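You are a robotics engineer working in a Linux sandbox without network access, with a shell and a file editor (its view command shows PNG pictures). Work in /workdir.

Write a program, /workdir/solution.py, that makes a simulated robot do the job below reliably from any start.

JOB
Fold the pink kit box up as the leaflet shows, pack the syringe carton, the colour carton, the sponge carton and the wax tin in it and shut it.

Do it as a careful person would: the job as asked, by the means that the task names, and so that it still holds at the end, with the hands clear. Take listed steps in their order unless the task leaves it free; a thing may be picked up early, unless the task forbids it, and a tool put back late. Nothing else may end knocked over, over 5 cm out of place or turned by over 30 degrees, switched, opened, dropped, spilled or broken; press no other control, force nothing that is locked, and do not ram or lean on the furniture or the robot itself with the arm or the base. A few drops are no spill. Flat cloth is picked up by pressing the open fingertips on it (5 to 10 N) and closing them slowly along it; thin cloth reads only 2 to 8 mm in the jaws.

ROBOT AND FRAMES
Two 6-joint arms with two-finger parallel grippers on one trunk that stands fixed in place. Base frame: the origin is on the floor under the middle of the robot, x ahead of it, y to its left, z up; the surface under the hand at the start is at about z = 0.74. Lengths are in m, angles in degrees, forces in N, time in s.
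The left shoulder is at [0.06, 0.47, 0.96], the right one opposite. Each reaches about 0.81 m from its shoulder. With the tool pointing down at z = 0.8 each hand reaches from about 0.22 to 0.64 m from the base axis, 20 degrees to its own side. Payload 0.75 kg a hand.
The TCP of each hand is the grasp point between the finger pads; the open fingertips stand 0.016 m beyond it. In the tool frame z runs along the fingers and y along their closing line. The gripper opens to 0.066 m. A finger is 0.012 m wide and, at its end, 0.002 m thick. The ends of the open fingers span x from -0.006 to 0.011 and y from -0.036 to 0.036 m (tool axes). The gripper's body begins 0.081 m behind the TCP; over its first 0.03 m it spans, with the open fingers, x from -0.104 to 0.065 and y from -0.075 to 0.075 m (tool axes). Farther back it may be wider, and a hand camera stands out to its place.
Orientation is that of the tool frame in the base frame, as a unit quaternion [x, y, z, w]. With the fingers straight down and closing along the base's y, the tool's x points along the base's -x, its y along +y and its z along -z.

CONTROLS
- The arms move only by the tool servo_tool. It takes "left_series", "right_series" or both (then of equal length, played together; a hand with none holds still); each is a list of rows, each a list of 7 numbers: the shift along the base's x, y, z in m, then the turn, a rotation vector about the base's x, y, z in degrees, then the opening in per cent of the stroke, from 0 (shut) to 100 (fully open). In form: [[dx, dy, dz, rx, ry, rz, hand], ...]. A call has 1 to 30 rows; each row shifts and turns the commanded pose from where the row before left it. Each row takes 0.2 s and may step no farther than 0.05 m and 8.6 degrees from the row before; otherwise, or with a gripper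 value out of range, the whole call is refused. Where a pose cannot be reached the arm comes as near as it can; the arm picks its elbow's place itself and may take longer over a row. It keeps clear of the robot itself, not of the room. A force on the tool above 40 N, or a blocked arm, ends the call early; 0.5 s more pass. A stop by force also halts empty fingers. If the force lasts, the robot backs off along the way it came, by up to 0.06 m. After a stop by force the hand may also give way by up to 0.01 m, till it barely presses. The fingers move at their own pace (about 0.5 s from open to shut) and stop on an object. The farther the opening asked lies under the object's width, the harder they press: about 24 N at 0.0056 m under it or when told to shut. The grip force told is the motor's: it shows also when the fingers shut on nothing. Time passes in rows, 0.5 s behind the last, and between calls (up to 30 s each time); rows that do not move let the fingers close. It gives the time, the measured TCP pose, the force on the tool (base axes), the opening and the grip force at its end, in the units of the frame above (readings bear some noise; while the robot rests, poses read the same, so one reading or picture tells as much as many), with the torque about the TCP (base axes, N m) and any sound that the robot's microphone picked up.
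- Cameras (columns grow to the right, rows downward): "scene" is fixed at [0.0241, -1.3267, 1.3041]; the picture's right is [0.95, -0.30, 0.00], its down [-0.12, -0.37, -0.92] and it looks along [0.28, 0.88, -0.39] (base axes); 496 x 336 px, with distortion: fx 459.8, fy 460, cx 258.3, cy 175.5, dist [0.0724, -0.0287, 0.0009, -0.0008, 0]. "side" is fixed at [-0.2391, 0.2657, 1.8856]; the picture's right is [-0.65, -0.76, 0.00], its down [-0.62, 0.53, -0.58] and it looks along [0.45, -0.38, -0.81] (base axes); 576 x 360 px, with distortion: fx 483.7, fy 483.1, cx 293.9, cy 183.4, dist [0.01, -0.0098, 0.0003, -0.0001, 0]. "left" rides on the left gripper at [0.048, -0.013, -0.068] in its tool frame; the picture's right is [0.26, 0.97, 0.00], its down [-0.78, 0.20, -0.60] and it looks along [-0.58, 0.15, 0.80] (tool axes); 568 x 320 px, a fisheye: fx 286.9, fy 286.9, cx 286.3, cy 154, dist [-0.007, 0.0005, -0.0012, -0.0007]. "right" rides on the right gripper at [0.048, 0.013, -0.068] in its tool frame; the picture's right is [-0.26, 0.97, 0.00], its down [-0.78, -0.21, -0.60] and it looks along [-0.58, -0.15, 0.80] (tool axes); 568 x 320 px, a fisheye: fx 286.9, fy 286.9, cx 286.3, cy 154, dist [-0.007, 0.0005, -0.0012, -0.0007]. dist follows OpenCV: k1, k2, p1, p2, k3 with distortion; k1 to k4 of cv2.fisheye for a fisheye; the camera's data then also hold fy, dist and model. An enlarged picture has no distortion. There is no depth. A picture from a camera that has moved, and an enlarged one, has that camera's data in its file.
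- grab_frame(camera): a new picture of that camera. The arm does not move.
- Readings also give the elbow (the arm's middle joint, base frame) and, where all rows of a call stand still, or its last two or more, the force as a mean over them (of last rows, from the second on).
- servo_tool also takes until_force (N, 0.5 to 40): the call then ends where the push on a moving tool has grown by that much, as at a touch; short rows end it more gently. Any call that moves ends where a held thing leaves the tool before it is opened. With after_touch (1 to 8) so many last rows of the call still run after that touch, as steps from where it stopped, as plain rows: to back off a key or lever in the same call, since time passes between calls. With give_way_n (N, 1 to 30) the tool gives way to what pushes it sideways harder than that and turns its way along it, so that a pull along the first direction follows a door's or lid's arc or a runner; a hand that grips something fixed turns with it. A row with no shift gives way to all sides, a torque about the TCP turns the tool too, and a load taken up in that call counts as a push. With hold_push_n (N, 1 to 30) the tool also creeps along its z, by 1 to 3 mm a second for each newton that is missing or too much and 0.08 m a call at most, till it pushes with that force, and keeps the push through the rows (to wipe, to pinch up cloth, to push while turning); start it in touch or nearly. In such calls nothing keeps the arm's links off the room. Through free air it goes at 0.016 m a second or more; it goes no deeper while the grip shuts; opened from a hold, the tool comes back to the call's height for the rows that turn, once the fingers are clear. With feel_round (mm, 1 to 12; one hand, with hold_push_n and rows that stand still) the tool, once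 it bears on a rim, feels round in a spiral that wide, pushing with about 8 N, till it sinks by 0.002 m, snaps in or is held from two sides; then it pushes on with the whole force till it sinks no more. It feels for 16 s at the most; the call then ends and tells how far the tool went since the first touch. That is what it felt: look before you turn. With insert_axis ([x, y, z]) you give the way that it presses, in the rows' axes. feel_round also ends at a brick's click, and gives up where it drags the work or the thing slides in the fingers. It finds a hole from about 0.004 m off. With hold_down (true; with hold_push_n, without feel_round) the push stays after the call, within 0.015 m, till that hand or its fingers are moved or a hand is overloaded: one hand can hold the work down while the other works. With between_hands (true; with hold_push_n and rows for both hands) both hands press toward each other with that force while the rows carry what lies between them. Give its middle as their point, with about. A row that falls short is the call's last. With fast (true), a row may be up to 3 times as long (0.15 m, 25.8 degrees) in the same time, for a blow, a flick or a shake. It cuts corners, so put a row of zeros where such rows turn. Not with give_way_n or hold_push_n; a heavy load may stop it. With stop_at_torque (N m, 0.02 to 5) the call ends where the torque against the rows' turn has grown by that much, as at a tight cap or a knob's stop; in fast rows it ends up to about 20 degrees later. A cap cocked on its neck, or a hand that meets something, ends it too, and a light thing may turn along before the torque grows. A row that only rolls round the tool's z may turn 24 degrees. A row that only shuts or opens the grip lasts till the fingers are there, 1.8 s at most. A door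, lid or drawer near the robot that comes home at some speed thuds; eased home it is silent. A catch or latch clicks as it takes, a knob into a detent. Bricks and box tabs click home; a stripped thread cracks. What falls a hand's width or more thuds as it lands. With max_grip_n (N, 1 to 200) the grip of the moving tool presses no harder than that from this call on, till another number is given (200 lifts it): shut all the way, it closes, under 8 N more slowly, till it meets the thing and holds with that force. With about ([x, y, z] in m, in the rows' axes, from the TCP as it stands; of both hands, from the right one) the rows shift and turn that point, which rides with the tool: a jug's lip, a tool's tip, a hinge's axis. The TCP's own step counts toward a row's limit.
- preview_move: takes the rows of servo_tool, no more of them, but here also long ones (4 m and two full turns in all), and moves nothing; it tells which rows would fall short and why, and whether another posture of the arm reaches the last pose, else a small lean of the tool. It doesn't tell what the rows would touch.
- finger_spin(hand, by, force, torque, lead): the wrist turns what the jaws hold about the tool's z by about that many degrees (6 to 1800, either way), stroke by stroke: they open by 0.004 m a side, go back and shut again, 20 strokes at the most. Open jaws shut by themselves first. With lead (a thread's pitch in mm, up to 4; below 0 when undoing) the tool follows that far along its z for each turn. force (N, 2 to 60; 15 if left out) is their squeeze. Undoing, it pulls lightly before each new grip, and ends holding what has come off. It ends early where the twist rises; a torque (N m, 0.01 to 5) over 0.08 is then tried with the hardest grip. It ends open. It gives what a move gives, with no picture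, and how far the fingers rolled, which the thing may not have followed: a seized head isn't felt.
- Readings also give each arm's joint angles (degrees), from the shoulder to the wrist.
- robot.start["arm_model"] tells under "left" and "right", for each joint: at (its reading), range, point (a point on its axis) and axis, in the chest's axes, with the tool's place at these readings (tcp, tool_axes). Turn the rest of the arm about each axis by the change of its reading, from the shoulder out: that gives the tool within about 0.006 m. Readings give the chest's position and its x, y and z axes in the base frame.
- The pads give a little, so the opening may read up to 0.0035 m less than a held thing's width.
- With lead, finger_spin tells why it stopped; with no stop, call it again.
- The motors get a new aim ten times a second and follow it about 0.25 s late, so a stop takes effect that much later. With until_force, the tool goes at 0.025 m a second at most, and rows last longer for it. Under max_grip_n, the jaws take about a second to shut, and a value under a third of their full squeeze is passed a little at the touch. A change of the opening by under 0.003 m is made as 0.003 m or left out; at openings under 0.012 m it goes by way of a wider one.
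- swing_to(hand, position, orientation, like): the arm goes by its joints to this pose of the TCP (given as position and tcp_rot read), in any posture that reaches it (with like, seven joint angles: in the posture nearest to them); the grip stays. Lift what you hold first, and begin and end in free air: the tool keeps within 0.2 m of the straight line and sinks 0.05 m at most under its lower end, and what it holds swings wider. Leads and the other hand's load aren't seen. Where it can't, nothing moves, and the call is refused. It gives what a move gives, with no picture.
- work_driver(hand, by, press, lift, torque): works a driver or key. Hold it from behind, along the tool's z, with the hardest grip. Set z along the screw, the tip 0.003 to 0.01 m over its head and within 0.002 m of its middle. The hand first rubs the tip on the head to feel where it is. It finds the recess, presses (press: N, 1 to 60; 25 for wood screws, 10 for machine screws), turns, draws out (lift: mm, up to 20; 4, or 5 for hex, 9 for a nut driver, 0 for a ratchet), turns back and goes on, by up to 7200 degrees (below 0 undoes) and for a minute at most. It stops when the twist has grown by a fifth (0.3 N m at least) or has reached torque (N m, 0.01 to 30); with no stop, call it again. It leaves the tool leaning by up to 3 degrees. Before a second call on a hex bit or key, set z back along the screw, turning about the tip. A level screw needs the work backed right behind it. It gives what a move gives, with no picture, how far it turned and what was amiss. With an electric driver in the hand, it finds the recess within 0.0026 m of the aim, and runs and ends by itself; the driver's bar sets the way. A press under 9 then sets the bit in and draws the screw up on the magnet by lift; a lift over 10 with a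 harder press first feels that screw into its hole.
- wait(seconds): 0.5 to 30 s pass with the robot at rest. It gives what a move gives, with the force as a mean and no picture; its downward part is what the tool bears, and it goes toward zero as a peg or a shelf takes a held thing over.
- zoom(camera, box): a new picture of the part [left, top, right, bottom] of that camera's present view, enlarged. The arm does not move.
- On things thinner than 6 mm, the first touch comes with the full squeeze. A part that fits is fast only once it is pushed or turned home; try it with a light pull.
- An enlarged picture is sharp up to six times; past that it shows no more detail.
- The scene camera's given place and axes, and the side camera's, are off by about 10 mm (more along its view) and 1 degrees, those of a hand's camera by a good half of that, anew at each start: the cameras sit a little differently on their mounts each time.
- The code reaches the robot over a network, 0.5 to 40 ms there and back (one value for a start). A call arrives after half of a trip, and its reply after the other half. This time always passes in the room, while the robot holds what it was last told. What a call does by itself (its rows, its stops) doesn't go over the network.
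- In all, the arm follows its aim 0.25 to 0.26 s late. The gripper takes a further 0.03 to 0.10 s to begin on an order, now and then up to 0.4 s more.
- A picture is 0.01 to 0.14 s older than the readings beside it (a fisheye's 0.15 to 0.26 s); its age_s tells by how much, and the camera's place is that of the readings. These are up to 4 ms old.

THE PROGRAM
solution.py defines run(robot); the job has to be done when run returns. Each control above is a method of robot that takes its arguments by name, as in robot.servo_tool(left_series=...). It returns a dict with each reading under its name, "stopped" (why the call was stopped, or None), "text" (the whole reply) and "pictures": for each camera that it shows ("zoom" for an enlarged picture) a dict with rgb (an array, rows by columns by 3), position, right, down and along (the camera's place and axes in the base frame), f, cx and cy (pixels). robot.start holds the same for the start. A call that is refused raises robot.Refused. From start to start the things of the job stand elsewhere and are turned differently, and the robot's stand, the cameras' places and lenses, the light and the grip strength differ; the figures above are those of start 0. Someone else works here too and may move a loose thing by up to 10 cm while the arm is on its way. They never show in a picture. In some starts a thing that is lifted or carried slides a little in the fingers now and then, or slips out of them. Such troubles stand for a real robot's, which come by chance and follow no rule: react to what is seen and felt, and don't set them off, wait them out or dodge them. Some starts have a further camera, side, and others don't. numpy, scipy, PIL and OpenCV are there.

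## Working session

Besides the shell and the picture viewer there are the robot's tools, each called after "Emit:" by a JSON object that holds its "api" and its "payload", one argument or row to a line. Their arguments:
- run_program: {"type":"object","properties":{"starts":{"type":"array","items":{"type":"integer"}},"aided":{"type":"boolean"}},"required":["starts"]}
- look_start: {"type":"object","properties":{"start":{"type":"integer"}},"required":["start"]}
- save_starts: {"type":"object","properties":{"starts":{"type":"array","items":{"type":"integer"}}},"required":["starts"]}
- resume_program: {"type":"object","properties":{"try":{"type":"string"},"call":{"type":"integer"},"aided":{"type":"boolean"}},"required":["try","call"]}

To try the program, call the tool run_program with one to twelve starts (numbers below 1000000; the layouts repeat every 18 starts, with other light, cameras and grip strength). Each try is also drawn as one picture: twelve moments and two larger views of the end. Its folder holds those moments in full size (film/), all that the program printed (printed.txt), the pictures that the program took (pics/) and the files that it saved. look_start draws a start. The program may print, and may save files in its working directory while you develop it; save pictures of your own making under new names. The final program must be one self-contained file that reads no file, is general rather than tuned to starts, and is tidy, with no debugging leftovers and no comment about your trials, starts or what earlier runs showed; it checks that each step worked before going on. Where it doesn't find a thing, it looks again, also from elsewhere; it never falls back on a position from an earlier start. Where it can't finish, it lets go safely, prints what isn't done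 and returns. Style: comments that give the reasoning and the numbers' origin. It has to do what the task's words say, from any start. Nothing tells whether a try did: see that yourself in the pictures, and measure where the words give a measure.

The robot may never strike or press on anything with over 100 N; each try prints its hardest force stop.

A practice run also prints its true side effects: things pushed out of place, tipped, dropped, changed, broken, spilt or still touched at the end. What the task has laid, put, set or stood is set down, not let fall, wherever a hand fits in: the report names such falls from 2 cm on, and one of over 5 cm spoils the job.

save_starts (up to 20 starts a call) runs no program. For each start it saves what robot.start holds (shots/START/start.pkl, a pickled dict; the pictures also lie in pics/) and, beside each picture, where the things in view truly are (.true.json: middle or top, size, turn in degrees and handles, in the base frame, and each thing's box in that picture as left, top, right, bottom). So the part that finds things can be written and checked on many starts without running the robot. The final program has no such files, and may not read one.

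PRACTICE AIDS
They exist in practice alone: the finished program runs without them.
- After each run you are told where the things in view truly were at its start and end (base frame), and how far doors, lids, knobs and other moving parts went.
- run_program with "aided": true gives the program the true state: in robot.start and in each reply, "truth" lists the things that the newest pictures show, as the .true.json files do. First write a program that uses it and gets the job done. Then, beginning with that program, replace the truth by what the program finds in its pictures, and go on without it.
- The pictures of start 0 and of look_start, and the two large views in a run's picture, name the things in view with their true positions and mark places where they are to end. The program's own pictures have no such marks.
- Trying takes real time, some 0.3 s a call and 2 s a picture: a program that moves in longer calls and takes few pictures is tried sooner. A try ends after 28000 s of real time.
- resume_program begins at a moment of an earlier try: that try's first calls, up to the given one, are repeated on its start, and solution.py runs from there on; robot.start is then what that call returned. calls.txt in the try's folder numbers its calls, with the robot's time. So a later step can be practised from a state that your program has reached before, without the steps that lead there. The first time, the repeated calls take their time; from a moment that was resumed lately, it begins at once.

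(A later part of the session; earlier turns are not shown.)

```bash
cd /workdir; ls dev; cat dev/base.py
```

```text
arm.py
base.py
bot0.py
bot1.py
comp.py
e1.py
e10.py
e11.py
e12.py
e13.py
e14.py
e15.py
e16.py
e17.py
e18.py
e19.py
e2.py
e20.py
e21.py
e22.py
e3.py
e4.py
e5.py
e6.py
e7.py
e8.py
e9.py
ear.py
fork.py
geo0.py
groups.pkl
mk.sh
mont.py
o.sh
plot.py
show.py
t1.py
t10.py
t2.py
t3.py
t4.py
t5.py
t6.py
t7.py
t8.py
t9.py
truepose.npy
vis.py
import numpy as np, cv2, pickle, time
from scipy.spatial.transform import Rotation as Rot
from scipy.optimize import least_squares

SIGN={'left':-1.0,'right':1.0}
def rot(axis,deg):
    a=np.radians(deg);c,s=np.cos(a),np.sin(a)
    if axis=='x':return np.array([[1,0,0],[0,c,-s],[0,s,c]])
    if axis=='y':return np.array([[c,0,s],[0,1,0],[-s,0,c]])
    return np.array([[c,-s,0],[s,c,0],[0,0,1]])
def T(R=None,p=None):
    M=np.eye(4)
    if R is not None:M[:3,:3]=R
    if p is not None:M[:3,3]=p
    return M
def inv(M):return T(M[:3,:3].T,-M[:3,:3].T@M[:3,3])
def app(M,P):return np.asarray(P)@M[:3,:3].T+M[:3,3]
def twist(x):return T(Rot.from_rotvec(x[3:6]).as_matrix(),x[:3])
def untwist(M):return np.r_[M[:3,3],Rot.from_matrix(M[:3,:3]).as_rotvec()]
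DOWN=np.diag([-1.,1,-1])
def down(yaw=0,pitch=0,roll=0):
    return rot('z',yaw)@rot('y',pitch)@rot('x',roll)@DOWN
def links(h,q):
    s=SIGN[h]
    A=T(rot('z',s*q[0]),[0.06,-s*0.47,0.96])
    B=A@T(rot('y',q[1]))
    C=B@T(rot('y',q[2]),[0.0596,0,0.3])
    D=C@T(rot('z',s*q[3]),[0,0,0.2])
    E=D@T(rot('y',q[4]),[0,0,0.1])
    F=E@T(rot('z',s*q[5]),[0,0,0.1997])
    return A,B,C,D,E,F
def fk(h,q):return links(h,q)[-1]
LIM=np.array([[-175,175],[-104,70],[2,178],[-175,175],[-105,126],[-175,175]],float)
def ik(h,M,flip=False):
    s=SIGN[h];w=M[:3,3]-0.1997*M[:3,2]-[0.06,-s*0.47,0.96]
    head=np.degrees(np.arctan2(w[1],w[0]));r=np.hypot(w[0],w[1]);d=np.linalg.norm(w)
    L1=np.hypot(0.0596,0.3);o=np.degrees(np.arctan2(0.0596,0.3))
    c=(d*d-L1*L1-0.09)/(2*L1*0.3)
    if abs(c)>1:return None
    e=np.arccos(c);a=np.arctan2(r,w[2])-np.arctan2(0.3*np.sin(e),L1+0.3*np.cos(e))
    q2=np.degrees(a)-o;q3=np.degrees(e)+o
    W=(rot('z',head)@rot('y',q2+q3)).T@M[:3,:3]
    q5=np.degrees(np.arccos(np.clip(W[2,2],-1,1)));q4=np.degrees(np.arctan2(W[1,2],W[0,2]));q6=np.degrees(np.arctan2(W[2,1],-W[2,0]))
    if flip:q5=-q5;q4=(q4+360)%360-180;q6=(q6+360)%360-180
    return np.array([s*head,q2,q3,s*q4,q5,s*q6])
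def margin(h,M):
    q=ik(h,M)
    return -99 if q is None else min((q-LIM[:,0]).min(),(LIM[:,1]-q).min())
def joints(r,h):return np.array(r[h+'_joint angles'])[[0,1,3,4,5,6]]
def pose(r,h):return T(Rot.from_quat(r[h+'_tcp_rot']).as_matrix(),r[h+'_position'])
def campose(p):
    R=np.column_stack([p['right'],p['down'],p['along']]);u,_,v=np.linalg.svd(R)
    return T(u@v,p['position'])
def project(p,X):
    """camera-frame points -> pixels"""
    X=np.asarray(X,float);z=np.maximum(X[...,2],1e-4);x,y=X[...,0]/z,X[...,1]/z
    m=p.get('model')
    if m=='fisheye':
        rr=np.hypot(X[...,0],X[...,1])+1e-12;t=np.arctan2(rr,X[...,2]);k=p['dist'];t2=t*t
        s=t*(1+t2*(k[0]+t2*(k[1]+t2*(k[2]+t2*k[3]))))/rr;x,y=X[...,0]*s,X[...,1]*s
    elif m=='radial':
        k=p['dist'];r2=np.minimum(x*x+y*y,1.0);s=1+r2*(k[0]+r2*(k[1]+r2*k[4]))
        x,y=x*s+2*k[2]*x*y+k[3]*(r2+2*x*x),y*s+k[2]*(r2+2*y*y)+2*k[3]*x*y
    return np.stack([p['f']*x+p['cx'],p.get('fy',p['f'])*y+p['cy']],-1)
def rays(p,uv):
    uv=np.asarray(uv,float);x=(uv[...,0]-p['cx'])/p['f'];y=(uv[...,1]-p['cy'])/p.get('fy',p['f'])
    m=p.get('model')
    if m=='fisheye':
        td=np.hypot(x,y)+1e-12;t=td.copy();k=p['dist']
        for _ in range(6):t2=t*t;t=td/(1+t2*(k[0]+t2*(k[1]+t2*(k[2]+t2*k[3]))))
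        return np.stack([x/td*np.sin(t),y/td*np.sin(t),np.cos(t)],-1)
    if m=='radial':
        k=p['dist'];x0,y0=x,y
        for _ in range(8):
            r2=x*x+y*y;s=1+r2*(k[0]+r2*(k[1]+r2*k[4]))
            x,y=(x0-2*k[2]*x*y-k[3]*(r2+2*x*x))/s,(y0-k[2]*(r2+2*y*y)-2*k[3]*x*y)/s
    d=np.stack([x,y,np.ones_like(x)],-1);return d/np.linalg.norm(d,axis=-1,keepdims=True)
def jac(h,q,point=np.zeros(3)):
    L=links(h,q);p=app(L[-1],point);s=SIGN[h]
    ax=[s*L[0][:3,2],L[1][:3,1],L[2][:3,1],s*L[3][:3,2],L[4][:3,1],s*L[5][:3,2]]
    return np.array([np.r_[np.cross(a,p-M[:3,3]),a] for a,M in zip(ax,L)]).T
```

```bash
cd /workdir; cat dev/vis.py dev/arm.py
```

```text
from scipy.ndimage import map_coordinates
TIP=np.array([0.0036,0,0.016])
def finger_model(w):
    X=[];N=[];Tn=[]
    for s in(-1,1):
        A=np.array([8.5,s*w*500,16]);B=np.array([-1.35,s*w*500,16]);A2=A+[0,s*2.1,0]
        a=np.array([0.2,s*0.44,-1]);b=np.array([-0.36,s*0.1,-1])
        for p,q,n in[(A2+a,A2+a*25,[0,s,0.3]),(A+(B-A)*0.15,A+(B-A)*0.85,[0,0,1]),(B+b,B+b*35,[-1,0,0])]:
            for k in np.linspace(0,1,12):X.append(p+(q-p)*k);N.append(n);Tn.append((q-p)/np.linalg.norm(q-p))
    return np.array(X)/1000,np.array(Tn),np.array(N,float)
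def chan(p,name):
    if name not in p:
        a=p['rgb'].astype(np.float32)
        p[name]=cv2.GaussianBlur({'pink':lambda:a[...,0]-a[...,1],'dark':lambda:-a.mean(2)}[name](),(0,0),0.8)
    return p[name]
def search(p,name,X,Tn,N,rng,least):
    """X,Tn,N in the camera frame"""
    a=project(p,X);t=project(p,X+Tn*1e-4)-a;o=project(p,X+N*1e-4)-a
    n=np.c_[-t[:,1],t[:,0]];n/=np.linalg.norm(n,axis=1)[:,None]+1e-12;n*=np.sign((n*o).sum(1))[:,None]
    k=np.arange(-rng-3,rng+3.1,0.5);Q=a[:,None]+n[:,None]*k[None,:,None];H,W=p['rgb'].shape[:2]
    ok=(a[:,0]>4)&(a[:,0]<W-5)&(a[:,1]>4)&(a[:,1]<H-5)&(X[:,2]>0.01)
    pr=map_coordinates(chan(p,name),[Q[...,1],Q[...,0]],order=1,mode='nearest')
    g=(pr[:,:-4]-pr[:,4:]);j=(g*np.exp(-0.5*(k[2:-2]/rng)**2))[:,1:-1].argmax(1)+1;r=np.arange(len(j));y0,y1,y2=g[r,j-1],g[r,j],g[r,j+1]
    off=k[j+2]+0.25*np.clip((y0-y2)/np.minimum(y0-2*y1+y2,-1e-6),-2,2);ok&=y1>least
    return ok,a+n*off[:,None],n
def fit_fingers(p,HE0,w):
    X,Tn,N=finger_model(w);y=np.zeros(6)
    for rng in(30,20,10,5,3):
        C=inv(HE0@twist(y));ok,q,n=search(p,'dark',app(C,X),Tn@C[:3,:3].T,N@C[:3,:3].T,rng,15)
        s=least_squares(lambda y:np.r_[((project(p,app(inv(HE0@twist(y)),X[ok]))-q[ok])*n[ok]).sum(1),y*100],y,loss='cauchy',f_scale=rng/6);y=s.x
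    return HE0@twist(y),int((abs(s.fun[:-6])<0.5).sum())
def finger_mask(p,HE,w,grow=4):
    m=np.zeros(p['rgb'].shape[:2],np.uint8);C=inv(HE)
    for s in(-1,1):
        secs=[]
        for hgt,xa,xb in((0,8.5,-1.35),(40,17,-16),(52,28,-20),(62,30,-24),(80,24,-26)):
            secs.append([[x,s*(w*500+y),16-hgt] for x in(xa,xb) for y in(0,2.1+0.44*min(hgt,58))])
        secs=np.array(secs)/1000
        for a,b in zip(secs[:-1],secs[1:]):
            for k in np.arange(0,1,0.25):
                P=np.r_[a+(b-a)*k,a+(b-a)*(k+0.25)]
                cv2.fillConvexPoly(m,cv2.convexHull(np.clip(project(p,app(C,P)),-3000,3000).astype(np.int32)),1)
    return cv2.dilate(m,np.ones((2*grow+1,2*grow+1),np.uint8))
TH=0.003
def _half(pts,s):return np.array(pts,float)*[s,1]/1000
def _both(pts):a=np.array(pts,float);return np.r_[a,(a*[-1,1])[::-1]]/1000
# name: parent, hinge point, outward direction, outline
PANELS={'base':(None,None,None,_both([(91.6,76.6),(91.6,-76.6)]))}
for nm,s in(('left',1),('right',-1)):
    PANELS[nm+' side']=('base',(s*91.6,0),(s,0),_half([(91.6,73.3),(138.3,73.3),(138.3,-73.3),(91.6,-73.3)],s))
    PANELS[nm+' front ear']=(nm+' side',(s*115,73.3),(0,1),_half([(94.6,73.3),(94.6,132.3),(126.2,132.3),(136.4,112.5),(136.4,73.3)],s))
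    PANELS[nm+' back ear']=(nm+' side',(s*115,-73.3),(0,-1),_half([(94.6,-73.3),(94.6,-126.6),(126.7,-126.6),(136.5,-106.4),(136.5,-73.3)],s))
PANELS['front wall']=('base',(0,76.6),(0,1),_both([(92.7,123.7),(92.7,81.5),(91.6,76.6)]))
PANELS['wall top']=('front wall',(0,123.7),(0,1),_both([(88.3,130.4),(88.7,123.7)]))
PANELS['inner wall']=('wall top',(0,130.4),(0,1),_both([(33,174.4),(34.5,177.4),(65.9,177.4),(67.3,174.4),(85.4,174.4),(88.3,130.4)]))
PANELS['back wall']=('base',(0,-76.6),(0,-1),_both([(91.6,-76.6),(91.6,-123.6)]))
PANELS['lid']=('back wall',(0,-123.6),(0,-1),_both([(87.9,-123.6),(87.9,-266.9)]))
for nm,s in(('left',1),('right',-1)):
    PANELS[nm+' lid wing']=('lid',(s*87,-195),(s,0),_half([(87.9,-128.8),(95,-130.4),(103.9,-136.3),(114.9,-149.8),(126.4,-171.3),(126.4,-243.8),(87.9,-258.9)],s))
PANELS['lid flap']=('lid',(0,-266.9),(0,-1),_both([(82.3,-266.9),(70.9,-304.4)]))
HINGES=[n for n in PANELS if n!='base']
def frames(ang):
    F={'base':np.eye(4)}
    for n in HINGES:
        par,pt,d,_=PANELS[n];c=np.array([pt[0]/1000,pt[1]/1000,TH/2]);R=Rot.from_rotvec(np.radians(ang.get(n,0))*np.array([d[1],-d[0],0.])).as_matrix()
        F[n]=F[par]@T(R,c-R@c)
    return F
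def inside(poly,P):
    a=poly[None];b=np.roll(poly,-1,0)[None];P=P[:,None]
    c=((a[...,1]>P[...,1])!=(b[...,1]>P[...,1]))&(P[...,0]<(b[...,0]-a[...,0])*(P[...,1]-a[...,1])/(b[...,1]-a[...,1]+1e-15)+a[...,0])
    return c.sum(1)%2==1
def edge_samples(ds=0.003):
    out={}
    for n,(_,_,_,poly) in PANELS.items():
        loops=[poly]+([_half([(32,72.2),(32,67.6),(68.5,67.6),(68.5,72.2)],s) for s in(1,-1)] if n=='base' else[]);S=[]
        for li,L in enumerate(loops):
            sg=np.sign(np.sum(L[:,0]*np.roll(L[:,1],-1)-L[:,1]*np.roll(L[:,0],-1)))*(1 if li==0 else -1)
            for a,b in zip(L,np.roll(L,-1,0)):
                l=np.linalg.norm(b-a);k=int(l/ds);t=(b-a)/l
                for i in range(k):S.append([*(a+(b-a)*(i+0.5)/k),*t,sg*t[1],-sg*t[0]])
        S=np.array(S);fold=np.zeros(len(S),bool)
        for m,(_,_,_,pm) in PANELS.items():
            if m!=n and(PANELS[m][0]==n or PANELS[n][0]==m):fold|=inside(pm,S[:,:2]+S[:,4:]*0.0006)
        out[n]=S[~fold]
    return out
EDGES=edge_samples()
def visible_edges(ang,eye,names=None):
    """eye in box frame -> panel index, local point, tangent, normal"""
    F=frames(ang);I=[];P=[];Tn=[];N=[];W=[];loc={n:app(inv(F[n]),eye) for n in PANELS}
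    for i,n in enumerate(PANELS):
        if names and n not in names:continue
        S=EDGES[n];e=loc[n];z=TH if e[2]>TH/2 else 0;X=np.c_[S[:,:2],np.full(len(S),z)]
        keep=abs(e[2]-z)/np.linalg.norm(X-e,axis=1)>0.12
        I+=[i]*keep.sum();P.append(X[keep]);Tn.append(np.c_[S[keep,2:4],np.zeros(keep.sum())]);N.append(np.c_[S[keep,4:6],np.zeros(keep.sum())]);W.append(app(F[n],X[keep]))
    I=np.array(I,int);P,Tn,N,W=map(np.concatenate,(P,Tn,N,W));ok=np.ones(len(I),bool)
    for i,n in enumerate(PANELS):
        X=app(inv(F[n]),W);e=loc[n]
        for z in(0,TH):
            t=(z-X[:,2])/(e[2]-X[:,2]+1e-12);hit=(t>0.003)&(t<1)&(I!=i)&ok
            j=np.where(hit)[0];ok[j[inside(PANELS[n][3],(X[j]+(e-X[j])*t[j,None])[:,:2])]]=False
    return I[ok],P[ok],Tn[ok],N[ok]
def place(ang,I,P):
    F=np.array(list(frames(ang).values()))[I];return np.einsum('nij,nj->ni',F[:,:3,:3],P)+F[:,:3,3],F[:,:3,:3]
def fit_box(p,C0,ang,mask=None,free=(),rngs=(20,12,6,3,3),sig=(0.01,3)):
    """C0: camera in box frame"""
    x=np.zeros(6+len(free));w=np.r_[[0.3/sig[0]]*3,[0.3/np.radians(sig[1])]*3,[0.3/10]*len(free)]
    def st(x):return C0@twist(x[:6]),{**ang,**{n:ang.get(n,0)+a for n,a in zip(free,x[6:])}}
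    for rng in rngs:
        C,a=st(x);I,P,Tn,N=visible_edges(a,C[:3,3]);X,R=place(a,I,P);Ci=inv(C);R=Ci[:3,:3]@R
        ok,q,n=search(p,'pink',app(Ci,X),np.einsum('nij,nj->ni',R,Tn),np.einsum('nij,nj->ni',R,N),rng,10)
        if mask is not None:
            qi=np.clip(np.round(q).astype(int),0,np.array(mask.shape[::-1])-1);ok&=mask[qi[:,1],qi[:,0]]==0
        def f(x):
            C,a=st(x);Y=place(a,I[ok],P[ok])[0] if free else X[ok]
            return np.r_[((project(p,app(inv(C),Y))-q[ok])*n[ok]).sum(1),x*w]
        s=least_squares(f,x,loss='cauchy',f_scale=rng/6,x_scale='jac',max_nfev=15);x=s.x
    return *st(x),int((abs(s.fun[:ok.sum()])<0.7).sum())
def draw(p,C,ang):
    im=p['rgb'][...,::-1].copy();I,P,_,_=visible_edges(ang,C[:3,3])
    for a in project(p,app(inv(C),place(ang,I,P)[0])):
        if abs(a).max()<2000:cv2.circle(im,(int(round(a[0])),int(round(a[1]))),0,(0,255,0),-1)
    return im
MM=1e-3
STIFF=np.array([1.6,4.0,3.6,0.75,1.2,0.2])
BAND=np.array([0.37,0.8,0.33,0.22,0.18,0.33])
def hand(tip,yaw=0,lean=0,toward=0,side=0,w=0.0):
    """tool pose from the tip point (mm). yaw: heading of the camera's view; the hand leans by lean towards heading toward. side: +-1 = that finger's inner corner"""
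    R=rot('z',toward)@rot('y',lean)@rot('z',-toward)@rot('z',yaw)@DOWN
    return T(R,np.array(tip)*MM-R@(TIP+[0,side*w*MM/2,0]))
def about(axis,deg,point):
    R=Rot.from_rotvec(np.array(axis,float)*np.radians(deg)).as_matrix();c=np.array(point)*MM
    return T(R,c-R@c)
def sh(*d):return T(None,np.array(d)*MM)
def split(h,M):
    z=-M[:3,2];ax=np.cross([0,0,1],z);n=np.linalg.norm(ax);lean=ax/(n+1e-12)*np.arctan2(n,z[2])
    Y=Rot.from_rotvec(-lean).as_matrix()@M[:3,:3]@DOWN;mid=SIGN[h]*np.radians(45)
    return np.r_[app(M,TIP),lean,(np.arctan2(Y[1,0],Y[0,0])-mid+np.pi)%(2*np.pi)-np.pi+mid]
def join(x):
    R=Rot.from_rotvec(x[3:6]).as_matrix()@rot('z',np.degrees(x[6]))@DOWN
    return T(R,x[:3]-R@TIP)
class Arm:
    def __init__(s,h,r):
        s.h=h;s.e=np.zeros(6);s.r=r;s.cmd=pose(r,h);s.lag=np.zeros(6);s.goal=s.cmd.copy();s.k=1;s.g=r[h+'_gripper_width']*1000;s.HE=None;s.F=np.zeros(3);s.side=0
    @property
    def q(s):return ik(s.h,pose(s.r,s.h))
    @property
    def true(s):return fk(s.h,s.q+s.e)
    @property
    def width(s):return s.r[s.h+'_gripper_width']
    @property
    def force(s):return np.array(s.r[s.h+'_wrist_force'])
    def dense(s,poses,grips,step,turn,fresh):
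        a=split(s.h,s.true if fresh else s.goal);out=[];g0=s.g
        for M,g in zip(poses,grips):
            b=split(s.h,M);n=int(max(np.linalg.norm(b[:3]-a[:3])/step,np.degrees(np.linalg.norm(b[3:]-a[3:]))/turn,0.001)-1e-6)+1
            out+=[(join(a+(b-a)*k/n),g0+(g-g0)*k/n) for k in range(1,n+1)];a=b;g0=g
        return out
    def rows(s,path,fresh,F=None):
        q0=s.q if fresh else ik(s.h,s.goal)-s.e;rows=[];C=s.cmd;lag=s.lag;states=[]
        for i,(M,g) in enumerate(path):
            f=s.F if F is None else s.F+(F-s.F)*(i+1)/len(path);q=ik(s.h,M)
            if q is None:raise RuntimeError('unreachable')
            q=q-s.e;lag=np.clip(lag+(q-q0)/0.06,-1,1);q0=q;N=fk(s.h,q+BAND*lag+jac(s.h,q,TIP+[0,s.side*min(g+3,66)/2000,0])[:3].T@f/STIFF)
            d=N[:3,3]-C[:3,3];w=Rot.from_matrix(N[:3,:3]@C[:3,:3].T).as_rotvec(degrees=True)
            k=min(1,0.049/(np.linalg.norm(d)+1e-9),8.5/(np.linalg.norm(w)+1e-9));d,w=d*k,w*k
            C=T(Rot.from_rotvec(w,degrees=True).as_matrix()@C[:3,:3],C[:3,3]+d)
            rows.append([*map(float,d),*map(float,w),float(np.clip(g/0.66,0,100))]);states.append((C,lag,M,g,f))
        return rows,states
    def learn(s):
        miss=s.q+s.e-ik(s.h,s.goal);c=ik(s.h,s.cmd)
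        if c is not None:s.cmd=fk(s.h,c+miss*abs(s.lag)*max(1/s.k,0.6));s.k+=1
    def lost(s):s.cmd=pose(s.r,s.h);s.goal=s.true;s.lag=np.zeros(6);s.k=1;s.F=np.zeros(3)
class Bot:
    def __init__(s,robot):
        s.robot=robot;s.r=robot.start;s.out=open('out.txt','w');s.n=0;s.truth={};s.ang={};s.fixed=dict(robot.start['pictures'])
        s.arm={h:Arm(h,s.r) for h in SIGN};s.L,s.R=s.arm['left'],s.arm['right'];s.note(s.r);s.B=None
    def fingers(s):
        for h,a in s.arm.items():
            p=s.robot.start['pictures'][h];a.HE,n=fit_fingers(p,inv(pose(s.r,h))@campose(p),a.width)
    def p(s,*a):print(s.n,*a,file=s.out,flush=True)
    def note(s,r):
        for t in r.get('truth',[]):s.truth[t['name'].replace('pink kit box ','')]=t
    def call(s,name,**kw):
        r=getattr(s.robot,name)(**kw);s.n+=1;s.note(r)
        if 'left_position' in r:
            s.r=r
            for a in s.arm.values():a.r=r
        return r
    def wait(s,t=0.5):s.call('wait',seconds=t)
    def at(s,a):return inv(s.B)@a.true
    def tip(s,a,side=0):return app(s.at(a),TIP+[0,side*a.width/2,0])*1000
    def move(s,a,poses,g=None,step=25,turn=6,free=False,fresh=False,world=False,tag='',quiet=False,other=None,push=None,**kw):
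        def prep(a,poses,g):
            if isinstance(poses,np.ndarray) and poses.ndim==2:poses=[poses]
            gs=[a.g if g is None else g]*len(poses) if np.ndim(g)==0 else g
            if np.ndim(g)==0 and g is not None:a.g=g
            return a.dense([M if world else s.B@M for M in poses],gs,step*MM,turn,fresh)
        P={a:prep(a,poses,g)}
        if other:P[other[0]]=prep(*other)
        n=max(map(len,P.values()));plan={x:x.rows(p+[p[-1]]*(n-len(p)),fresh,s.B[:3,:3]@np.array(push,float) if push is not None and x is a else None) for x,p in P.items()}
        for i in range(0,n,30):
            r=s.call('servo_tool',**{x.h+'_series':rows[i:i+30] for x,(rows,_) in plan.items()},**kw)
            for x,(_,st) in plan.items():x.cmd,x.lag,x.goal,x.g,x.F=st[min(i+30,n)-1]
            if r['stopped']:break
        extra=[k+':'+str(v)[:120] for k,v in r.items() if not k.startswith(('left_','right_','chest','text','truth','pictures','stopped','time_s')) and 'joints allow' not in k and 'stops so far' not in k]
        if any('out of reach' in x for x in extra):s.p(tag,extra);raise RuntimeError('reach')
        if free:s.wait()
        for x in plan:
            e=(app(x.true,TIP)-app(x.goal,TIP))@s.B[:3,:3]*1000
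            if not quiet or r['stopped'] or extra:s.p(tag,x.h[0],'tip',np.round(s.tip(x),1),'err',np.round(e,1),'F',np.round(x.force@s.B[:3,:3]),'w %.1f'%(x.width*1000),'G',s.r[x.h+'_grip_force'],(r['stopped'] or '')[:70],*extra)
            if r['stopped'] or np.linalg.norm(e)>30:x.lost()
            elif free:x.learn()
        return r
    def exact(s,a,M,tol=1.0,n=3,**kw):
        s.move(a,M,free=True,fresh=True,quiet=True,**kw);M=a.goal
        for i in range(n):
            if np.linalg.norm(app(a.true,TIP)-app(M,TIP))<tol*MM:break
            s.move(a,M,world=True,free=True,fresh=True,quiet=True)
        s.p('exact',a.h[0],np.round(s.tip(a),1),'err',np.round((app(a.true,TIP)-app(M,TIP))*1000,1))
    def g(s,a):return inv(s.B)@a.goal
    def grip(s,a,g,**kw):return s.move(a,[s.g(a)]*2,g=g,**kw)
    def snap(s,cam,box=None):
        q=s.call('grab_frame',camera=cam) if box is None else s.call('zoom',camera=cam,box=[float(b) for b in box])
        return list(q['pictures'].values())[0]
    def look(s,cam,centre,rad):
        p=s.fixed[cam];X=app(inv(campose(p)),centre);c=project(p,X);k=rad/np.linalg.norm(X)*p['f'];a=p['rgb'].shape[1]/p['rgb'].shape[0]
        return s.snap(cam,[max(0,c[0]-k*a),max(0,c[1]-k),min(p['rgb'].shape[1],c[0]+k*a),min(p['rgb'].shape[0],c[1]+k)])
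    def angles(s):
        b=s.truth.get('pink kit box',{})
        return ' '.join('%s=%.1f'%(''.join(w[0] for w in n.split()),t['now']) for n,t in sorted(s.truth.items()) if 'now' in t and abs(t['now'])>0.5)+' %s %s t%s'%(b.get('centre'),b.get('yaw'),b.get('tilt'))
    def watch(s,at=(0,0,20),rad=0.1,cam='scene',tag=''):
        s.look(cam,app(s.B,np.array(at)*MM),rad);s.p(tag,'   watch',s.angles())
    def see(s,a,calib=False,free=(),tag=''):
        s.wait();p=s.snap(a.h);s.ang.update({n:t['now'] for n,t in s.truth.items() if 'now' in t})
        M0=s.at(a);C,an,n=fit_box(p,M0@a.HE,s.ang,finger_mask(p,a.HE,a.width),free)
        M=C@inv(a.HE)
        if calib:a.e=ik(a.h,s.B@M)-a.q;a.goal=a.true
        cv2.imwrite('fit_%03d.png'%s.n,draw(p,C,an))
        s.p(tag,'   see',a.h[0],n,'tip',np.round(app(M,TIP)*1000,1),'d',np.round((app(M,TIP)-app(M0,TIP))*1000,1))
    def truebox(s):
        b=s.truth['pink kit box'];s.B=T(rot('z',b['yaw']-180),[*b['centre'][:2],0.74])
    def dump(s,name):
        s.p('STATE',name);pickle.dump(({h:{k:v for k,v in a.__dict__.items() if k!='r'} for h,a in s.arm.items()},s.B,s.ang,s.truth,{c:{**p,'rgb':p['rgb'][:,:,:1]*0} for c,p in s.fixed.items()},s.n),open(name+'.pkl','wb'))
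    def load(s,path):
        A,s.B,s.ang,s.truth,s.fixed,s.n=pickle.load(open(path,'rb'))
        for h in A:s.arm[h].__dict__.update(A[h])
def run(robot):
    np.set_printoptions(suppress=True);main(Bot(robot))
```

```bash
cd /workdir; cat dev/comp.py dev/ear.py dev/e22.py dev/o.sh dev/mk.sh
```

```text
def cs(a):return np.array([np.cos(np.radians(a)),np.sin(np.radians(a))])
class Crease:
    def __init__(s,name,L,at,yaw,pt=None):
        _,p,d,_=PANELS[name];s.name=name;s.L=L;s.d=np.array([*d,0.]);s.t=np.array([-d[1],d[0],0.])
        s.o=s.d*(s.d[:2]@p)+abs(s.t)*at;s.yaw=yaw;s.head=np.degrees(np.arctan2(-d[1],-d[0]))
        s.side=1 if (rot('z',yaw)@[0,1,0])@s.d<0 else -1
    def pose(s,d,al,w,z=3):return hand(s.o-s.d*d+[0,0,z],s.yaw,al,s.head,s.side,w)
    def edge(s,th):return s.L*cs(th)+1.5*cs(th-90)+[0,1.5]
    def width(s,d,al,th):
        N=np.array([-d,3.]);e=s.edge(th)-N;we=e@cs(al)-0.1*max(0,e@cs(al+90));n=cs(th-90)
        wt=(1.5+(np.array([0,1.5])-N)@n)/(cs(al)@n) if cs(al)@n>0.05 else 1e3
        return we if th<90+al-6 else wt
def logW(b,a,c,t=''):
    b.snap(a.h);m=np.array(b.r[a.h+'_moment'])@b.B[:3,:3];F=a.force@b.B[:3,:3]
    f=lambda x:np.round([(x-c.o)@c.d,x[2]],1)
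    b.p(t,'th',b.truth[c.name]['now'],np.round(np.array(b.truth['pink kit box']['centre'])*1000).astype(int),'needle',f(b.tip(a,c.side)),'pen',f(b.tip(a,-c.side)),'F',np.round([F@c.d,F@c.t,F[2]]),'sh %.2f'%share(b,a,c),'w %.1f G %.1f'%(a.width*1e3,b.r[a.h+'_grip_force']),(b.r['stopped'] or '')[:20])
def share(b,a,c):
    m=np.array(b.r[a.h+'_moment'])@b.B[:3,:3];F=a.force@b.B[:3,:3]
    return 0.5+(m@c.t+0.016*F@c.d)/max(F[2],8)/max(a.width,0.02)
def truepose(b):
    P=[];Q=[];F=frames({n:t['now'] for n,t in b.truth.items() if 'now' in t})
    for n in('left side','right side','front wall','back wall'):
        t=b.truth[n];P.append([*np.array(PANELS[n][1])/1000]);Q.append(t['pivot'][:2])
    P,Q=np.array(P),np.array(Q);q=Q-Q.mean(0);yaw=np.degrees(np.arctan2(np.sum(P[:,0]*q[:,1]-P[:,1]*q[:,0]),np.sum(P*q)))
    b.B=T(rot('z',yaw),[*Q.mean(0),0.74])
def sync(b):b.snap('side');b.snap('scene');truepose(b);b.ang={n:t['now'] for n,t in b.truth.items() if 'now' in t}

def plan(c,th0,end,amax=45):
    al=-2.6 if th0<4 else float(np.clip(th0-52,-1,20))
    d=max(x for x in np.arange(5,42,0.5) if c.width(x,al,th0)<61.2)
    N=np.array([-d,3.]);h=(c.edge(th0)-N)@cs(al+90);path=[(al,c.width(d,al,th0),th0)]
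    if th0<4:amax=27
    for th in np.arange(th0+1,end+0.1):
        e=c.edge(th)-N;st=np.degrees(np.arctan2(e[1],e[0])-np.arcsin(min(1,h/np.linalg.norm(e))))
        if st>amax and th-amax<48:break
        al=min(amax,max(al,st,th-65),al+1)
        if e@cs(al)+0.1*(e@cs(al+90))<4:break
        path.append((al,c.width(d,al,th),th))
    return d,np.array(path)
def thin(path,n):return path[np.round(np.linspace(0,len(path)-1,n)).astype(int)]


def compass(b,a,c,th0,end=170,wait=5,G=20):
    d,path=plan(c,th0,end);al,w0,_=path[0];flat=th0<4;Q=dict(quiet=True);a.side=c.side
    P=22 if flat else 19 if path[-1,2]>110 else 14
    if flat:al=-3.0
    F=np.array([0,0,-P-2])-c.d*2;H=lambda lean:dict(hold_push_n=float(P*cs(lean)[0]),hold_down=True,quiet=True)
    b.p('compass',c.name,th0,'d',d,'to',np.round(path[-1]))
    b.move(a,c.pose(d,al,66,25+c.L*cs(th0)[1]),g=66,free=True,quiet=True,max_grip_n=200);b.see(a,flat)
    b.exact(a,c.pose(d,al,66,7),1.5)
    b.move(a,[c.pose(d,al,66,z) for z in(5,3,3,3,3)],push=F,**Q)
    b.move(a,[c.pose(d,al,66,3)]*3,**H(0));logW(b,a,c,'press')
    if flat:
        for sg,n in((-1,5),(1,6)):
            for i in range(n):
                if (share(b,a,c)-0.7)*sg>0:break
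                al+=0.5*sg;b.move(a,[c.pose(d,al,66,3)]*2,**H(0));logW(b,a,c,'level')
        b.move(a,[c.pose(d,al,66-k,3) for k in(1,2,3,4,5,5,5)],g=30,max_grip_n=12,**H(0));logW(b,a,c,'grip')
        a.g=30;go=thin(path,18);b.move(a,[c.pose(d,x+al+2.6,w,3) for x,w,_ in go],**H(15));logW(b,a,c,'top')
    else:
        go=np.r_[[(al,66+(w0-66)*k/3,th0) for k in(1,2)],thin(path,min(36,len(path)//3+2))];k=np.searchsorted(go[:,0],30)
        for part,lean in((go[:k],10),(go[k:],42)):
            r=b.move(a,[c.pose(d,x,w,3) for x,w,_ in part],g=[max(0,w-3) for _,w,_ in part],max_grip_n=G,step=99,turn=8,**H(lean));logW(b,a,c,'%.0f/%.0f/%.0f'%tuple(part[-1]))
            if r['stopped']:break
    while wait>0:b.wait(min(wait,30));wait-=30;logW(b,a,c,'held')
    G0=b.g(a);w=a.width*1000;ws=np.linspace(w,66,int((66-w)/8)+3)[1:];out=lambda x,k=0:G0@sh(0,-c.side*(x-w)/2,-k)
    a.g=w;b.move(a,[out(x) for x in ws],g=list(ws),max_grip_n=200,push=a.F*0.4,**Q);logW(b,a,c,'open')
    a.k=1;b.move(a,[out(66,2),out(66,5)],push=[0,0,0],**Q);b.move(a,[out(66,50),c.pose(d,0,66,80)],free=True,quiet=True)
    sync(b);b.p(b.angles())
def wallpose(name,at,s,phi,yaw):
    _,p,d,_=PANELS[name];d=np.array([*d,0.]);o=d*(d[:2]@p)+abs(np.array([-d[1],d[0],0.]))*at
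    return o,d
def carry(b,a,c,x,y,yaw):
    th=b.ang[c.name];phi=max(th,85);E=c.o+c.d*c.L*cs(th)[0]+[0,0,1.5+c.L*cs(th)[1]];ax=c.d*cs(phi)[0]+[0,0,cs(phi)[1]]
    P=lambda k:hand(E+ax*k,c.yaw,phi-90,c.head)
    b.move(a,P(25),g=36,free=True,quiet=True);b.exact(a,P(-20),2,step=12)
    b.grip(a,0,max_grip_n=16,tag='carry');G=sh(0,0,1)@b.g(a);B1=T(rot('z',yaw),[x,y,0.74])
    b.B=B1;b.move(a,G,step=10,turn=3,free=True,quiet=True);b.exact(a,G,2)
    b.grip(a,30,max_grip_n=200,quiet=True);b.move(a,P(30),free=True,quiet=True);sync(b);b.p(b.angles())
def crease(b,a,c,target,top):
    end=min(top,10+(target+2)/0.632)
    for i in range(7):
        th=b.ang.get(c.name,0)
        if th>target-4:break
        compass(b,a,c,th,end,wait=5 if th<27 else 30)
def pin(b,a,at,yaw,lean,toward,P=22):
    H=lambda z:hand((*at,z),yaw,lean,toward);a.side=0
    b.move(a,H(70),g=0,free=True,quiet=True);b.move(a,H(10),free=True,quiet=True)
    b.move(a,[H(z) for z in(7,5,4,4,4,4)],push=[0,0,-P-2],quiet=True)
    b.move(a,[H(4)]*3,hold_push_n=float(P*cs(lean)[0]),hold_down=True,tag='pin')
def unpin(b,a):
    G=b.g(a);a.k=1;b.move(a,[G,sh(0,0,2)@G,sh(0,0,5)@G],push=[0,0,0],quiet=True);b.move(a,sh(0,0,80)@G,free=True,quiet=True)

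def earpose(b,name,th,yaw,w,gap=0):
    par,pt,d,poly=PANELS[name];su=np.sign(pt[0]);F=frames({par:min(90,b.ang[par]+3),name:th})[name];s=abs(poly[:,1]).max()*1000-73.3-15
    E=app(F,np.array([su*102,pt[1]+d[1]*s,0])*MM);n=F[:3,2];E[2]=np.clip(E[2],0.011,0.014)
    R=rot('y',-su*np.clip((th-70)*0.25,0,15))@hand((0,0,0),yaw,28,90*d[1])[:3,:3];side=np.sign(R[0,1]*su)
    C=np.array([[x,side*(w/2+y),16] for x in(-1.35,8.5) for y in(0,2.1)])*MM
    mid=C.mean(0);nh=np.r_[n[:2],0]/np.linalg.norm(n[:2])
    return T(R,E-R@mid-nh*(((C-mid)@R.T@n).max()+gap*MM))
def ear(b,a,name,yaw,end=138,wait=15):
    th0=b.ang.get(name,0);W=lambda th:float(np.clip(40-th*0.3,26,50));P=lambda th,gap=0:earpose(b,name,th,yaw,W(th),gap)
    b.move(a,sh(0,0,60)@P(th0,9),g=W(th0),free=True,quiet=True);b.see(a,False)
    b.move(a,P(th0,9),step=15,free=True,quiet=True)
    for ts in(np.linspace(th0,60,10),np.linspace(66,end,10)):
        b.move(a,[P(t) for t in ts],g=[W(t) for t in ts],tag='swept');b.snap(a.h);b.snap('side');b.p(b.angles())
    b.wait(wait)
    b.move(a,[P(t) for t in np.linspace(end,62,8)],quiet=True);b.move(a,sh(0,0,60)@P(62),quiet=True);sync(b);b.p(b.angles())
def main(b):
    b.load('/workdir/runs/031_start4/s2.pkl');R,L=b.R,b.L
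    b.move(R,hand((-30,-170,120),90,0),free=True,quiet=True);b.move(R,hand((-30,-170,120),-90,0),free=True,quiet=True)
    b.move(L,hand((-20,150,130),-90,25,90),free=True,quiet=True);b.see(L,True);b.move(L,hand((0,90,110),0,30,90),free=True,quiet=True);b.see(L)
    pin(b,L,(0,55),0,30,90);sync(b);b.p(b.angles())
    for n in('right back ear','left back ear'):ear(b,R,n,-90)
    b.watch((0,-30,40),0.2,'side')
    unpin(b,L);b.move(L,hand((0,160,110),0,30,90),free=True,quiet=True)
    b.move(R,hand((0,-100,110),0,30,-90),free=True,quiet=True);pin(b,R,(0,-45),0,30,-90);sync(b);b.dump('s1')
    for n in('right front ear','left front ear'):ear(b,L,n,-90)
    b.watch((0,30,40),0.2,'side');b.dump('s2')
#!/bin/bash
d=$(ls -d /workdir/runs/* | tail -1); echo $d; sed -e 's/  */ /g' -e 's/\[ /[/g' -e 's/\. / /g' -e 's/\.\]/]/g' $d/out.txt | cut -c1-${2:-200} | sed -n "${1:-1,200}p"; tail -3 $d/printed.txt | cut -c1-200
#!/bin/bash
cd /workdir/dev; cat "$@" > ../solution.py
```

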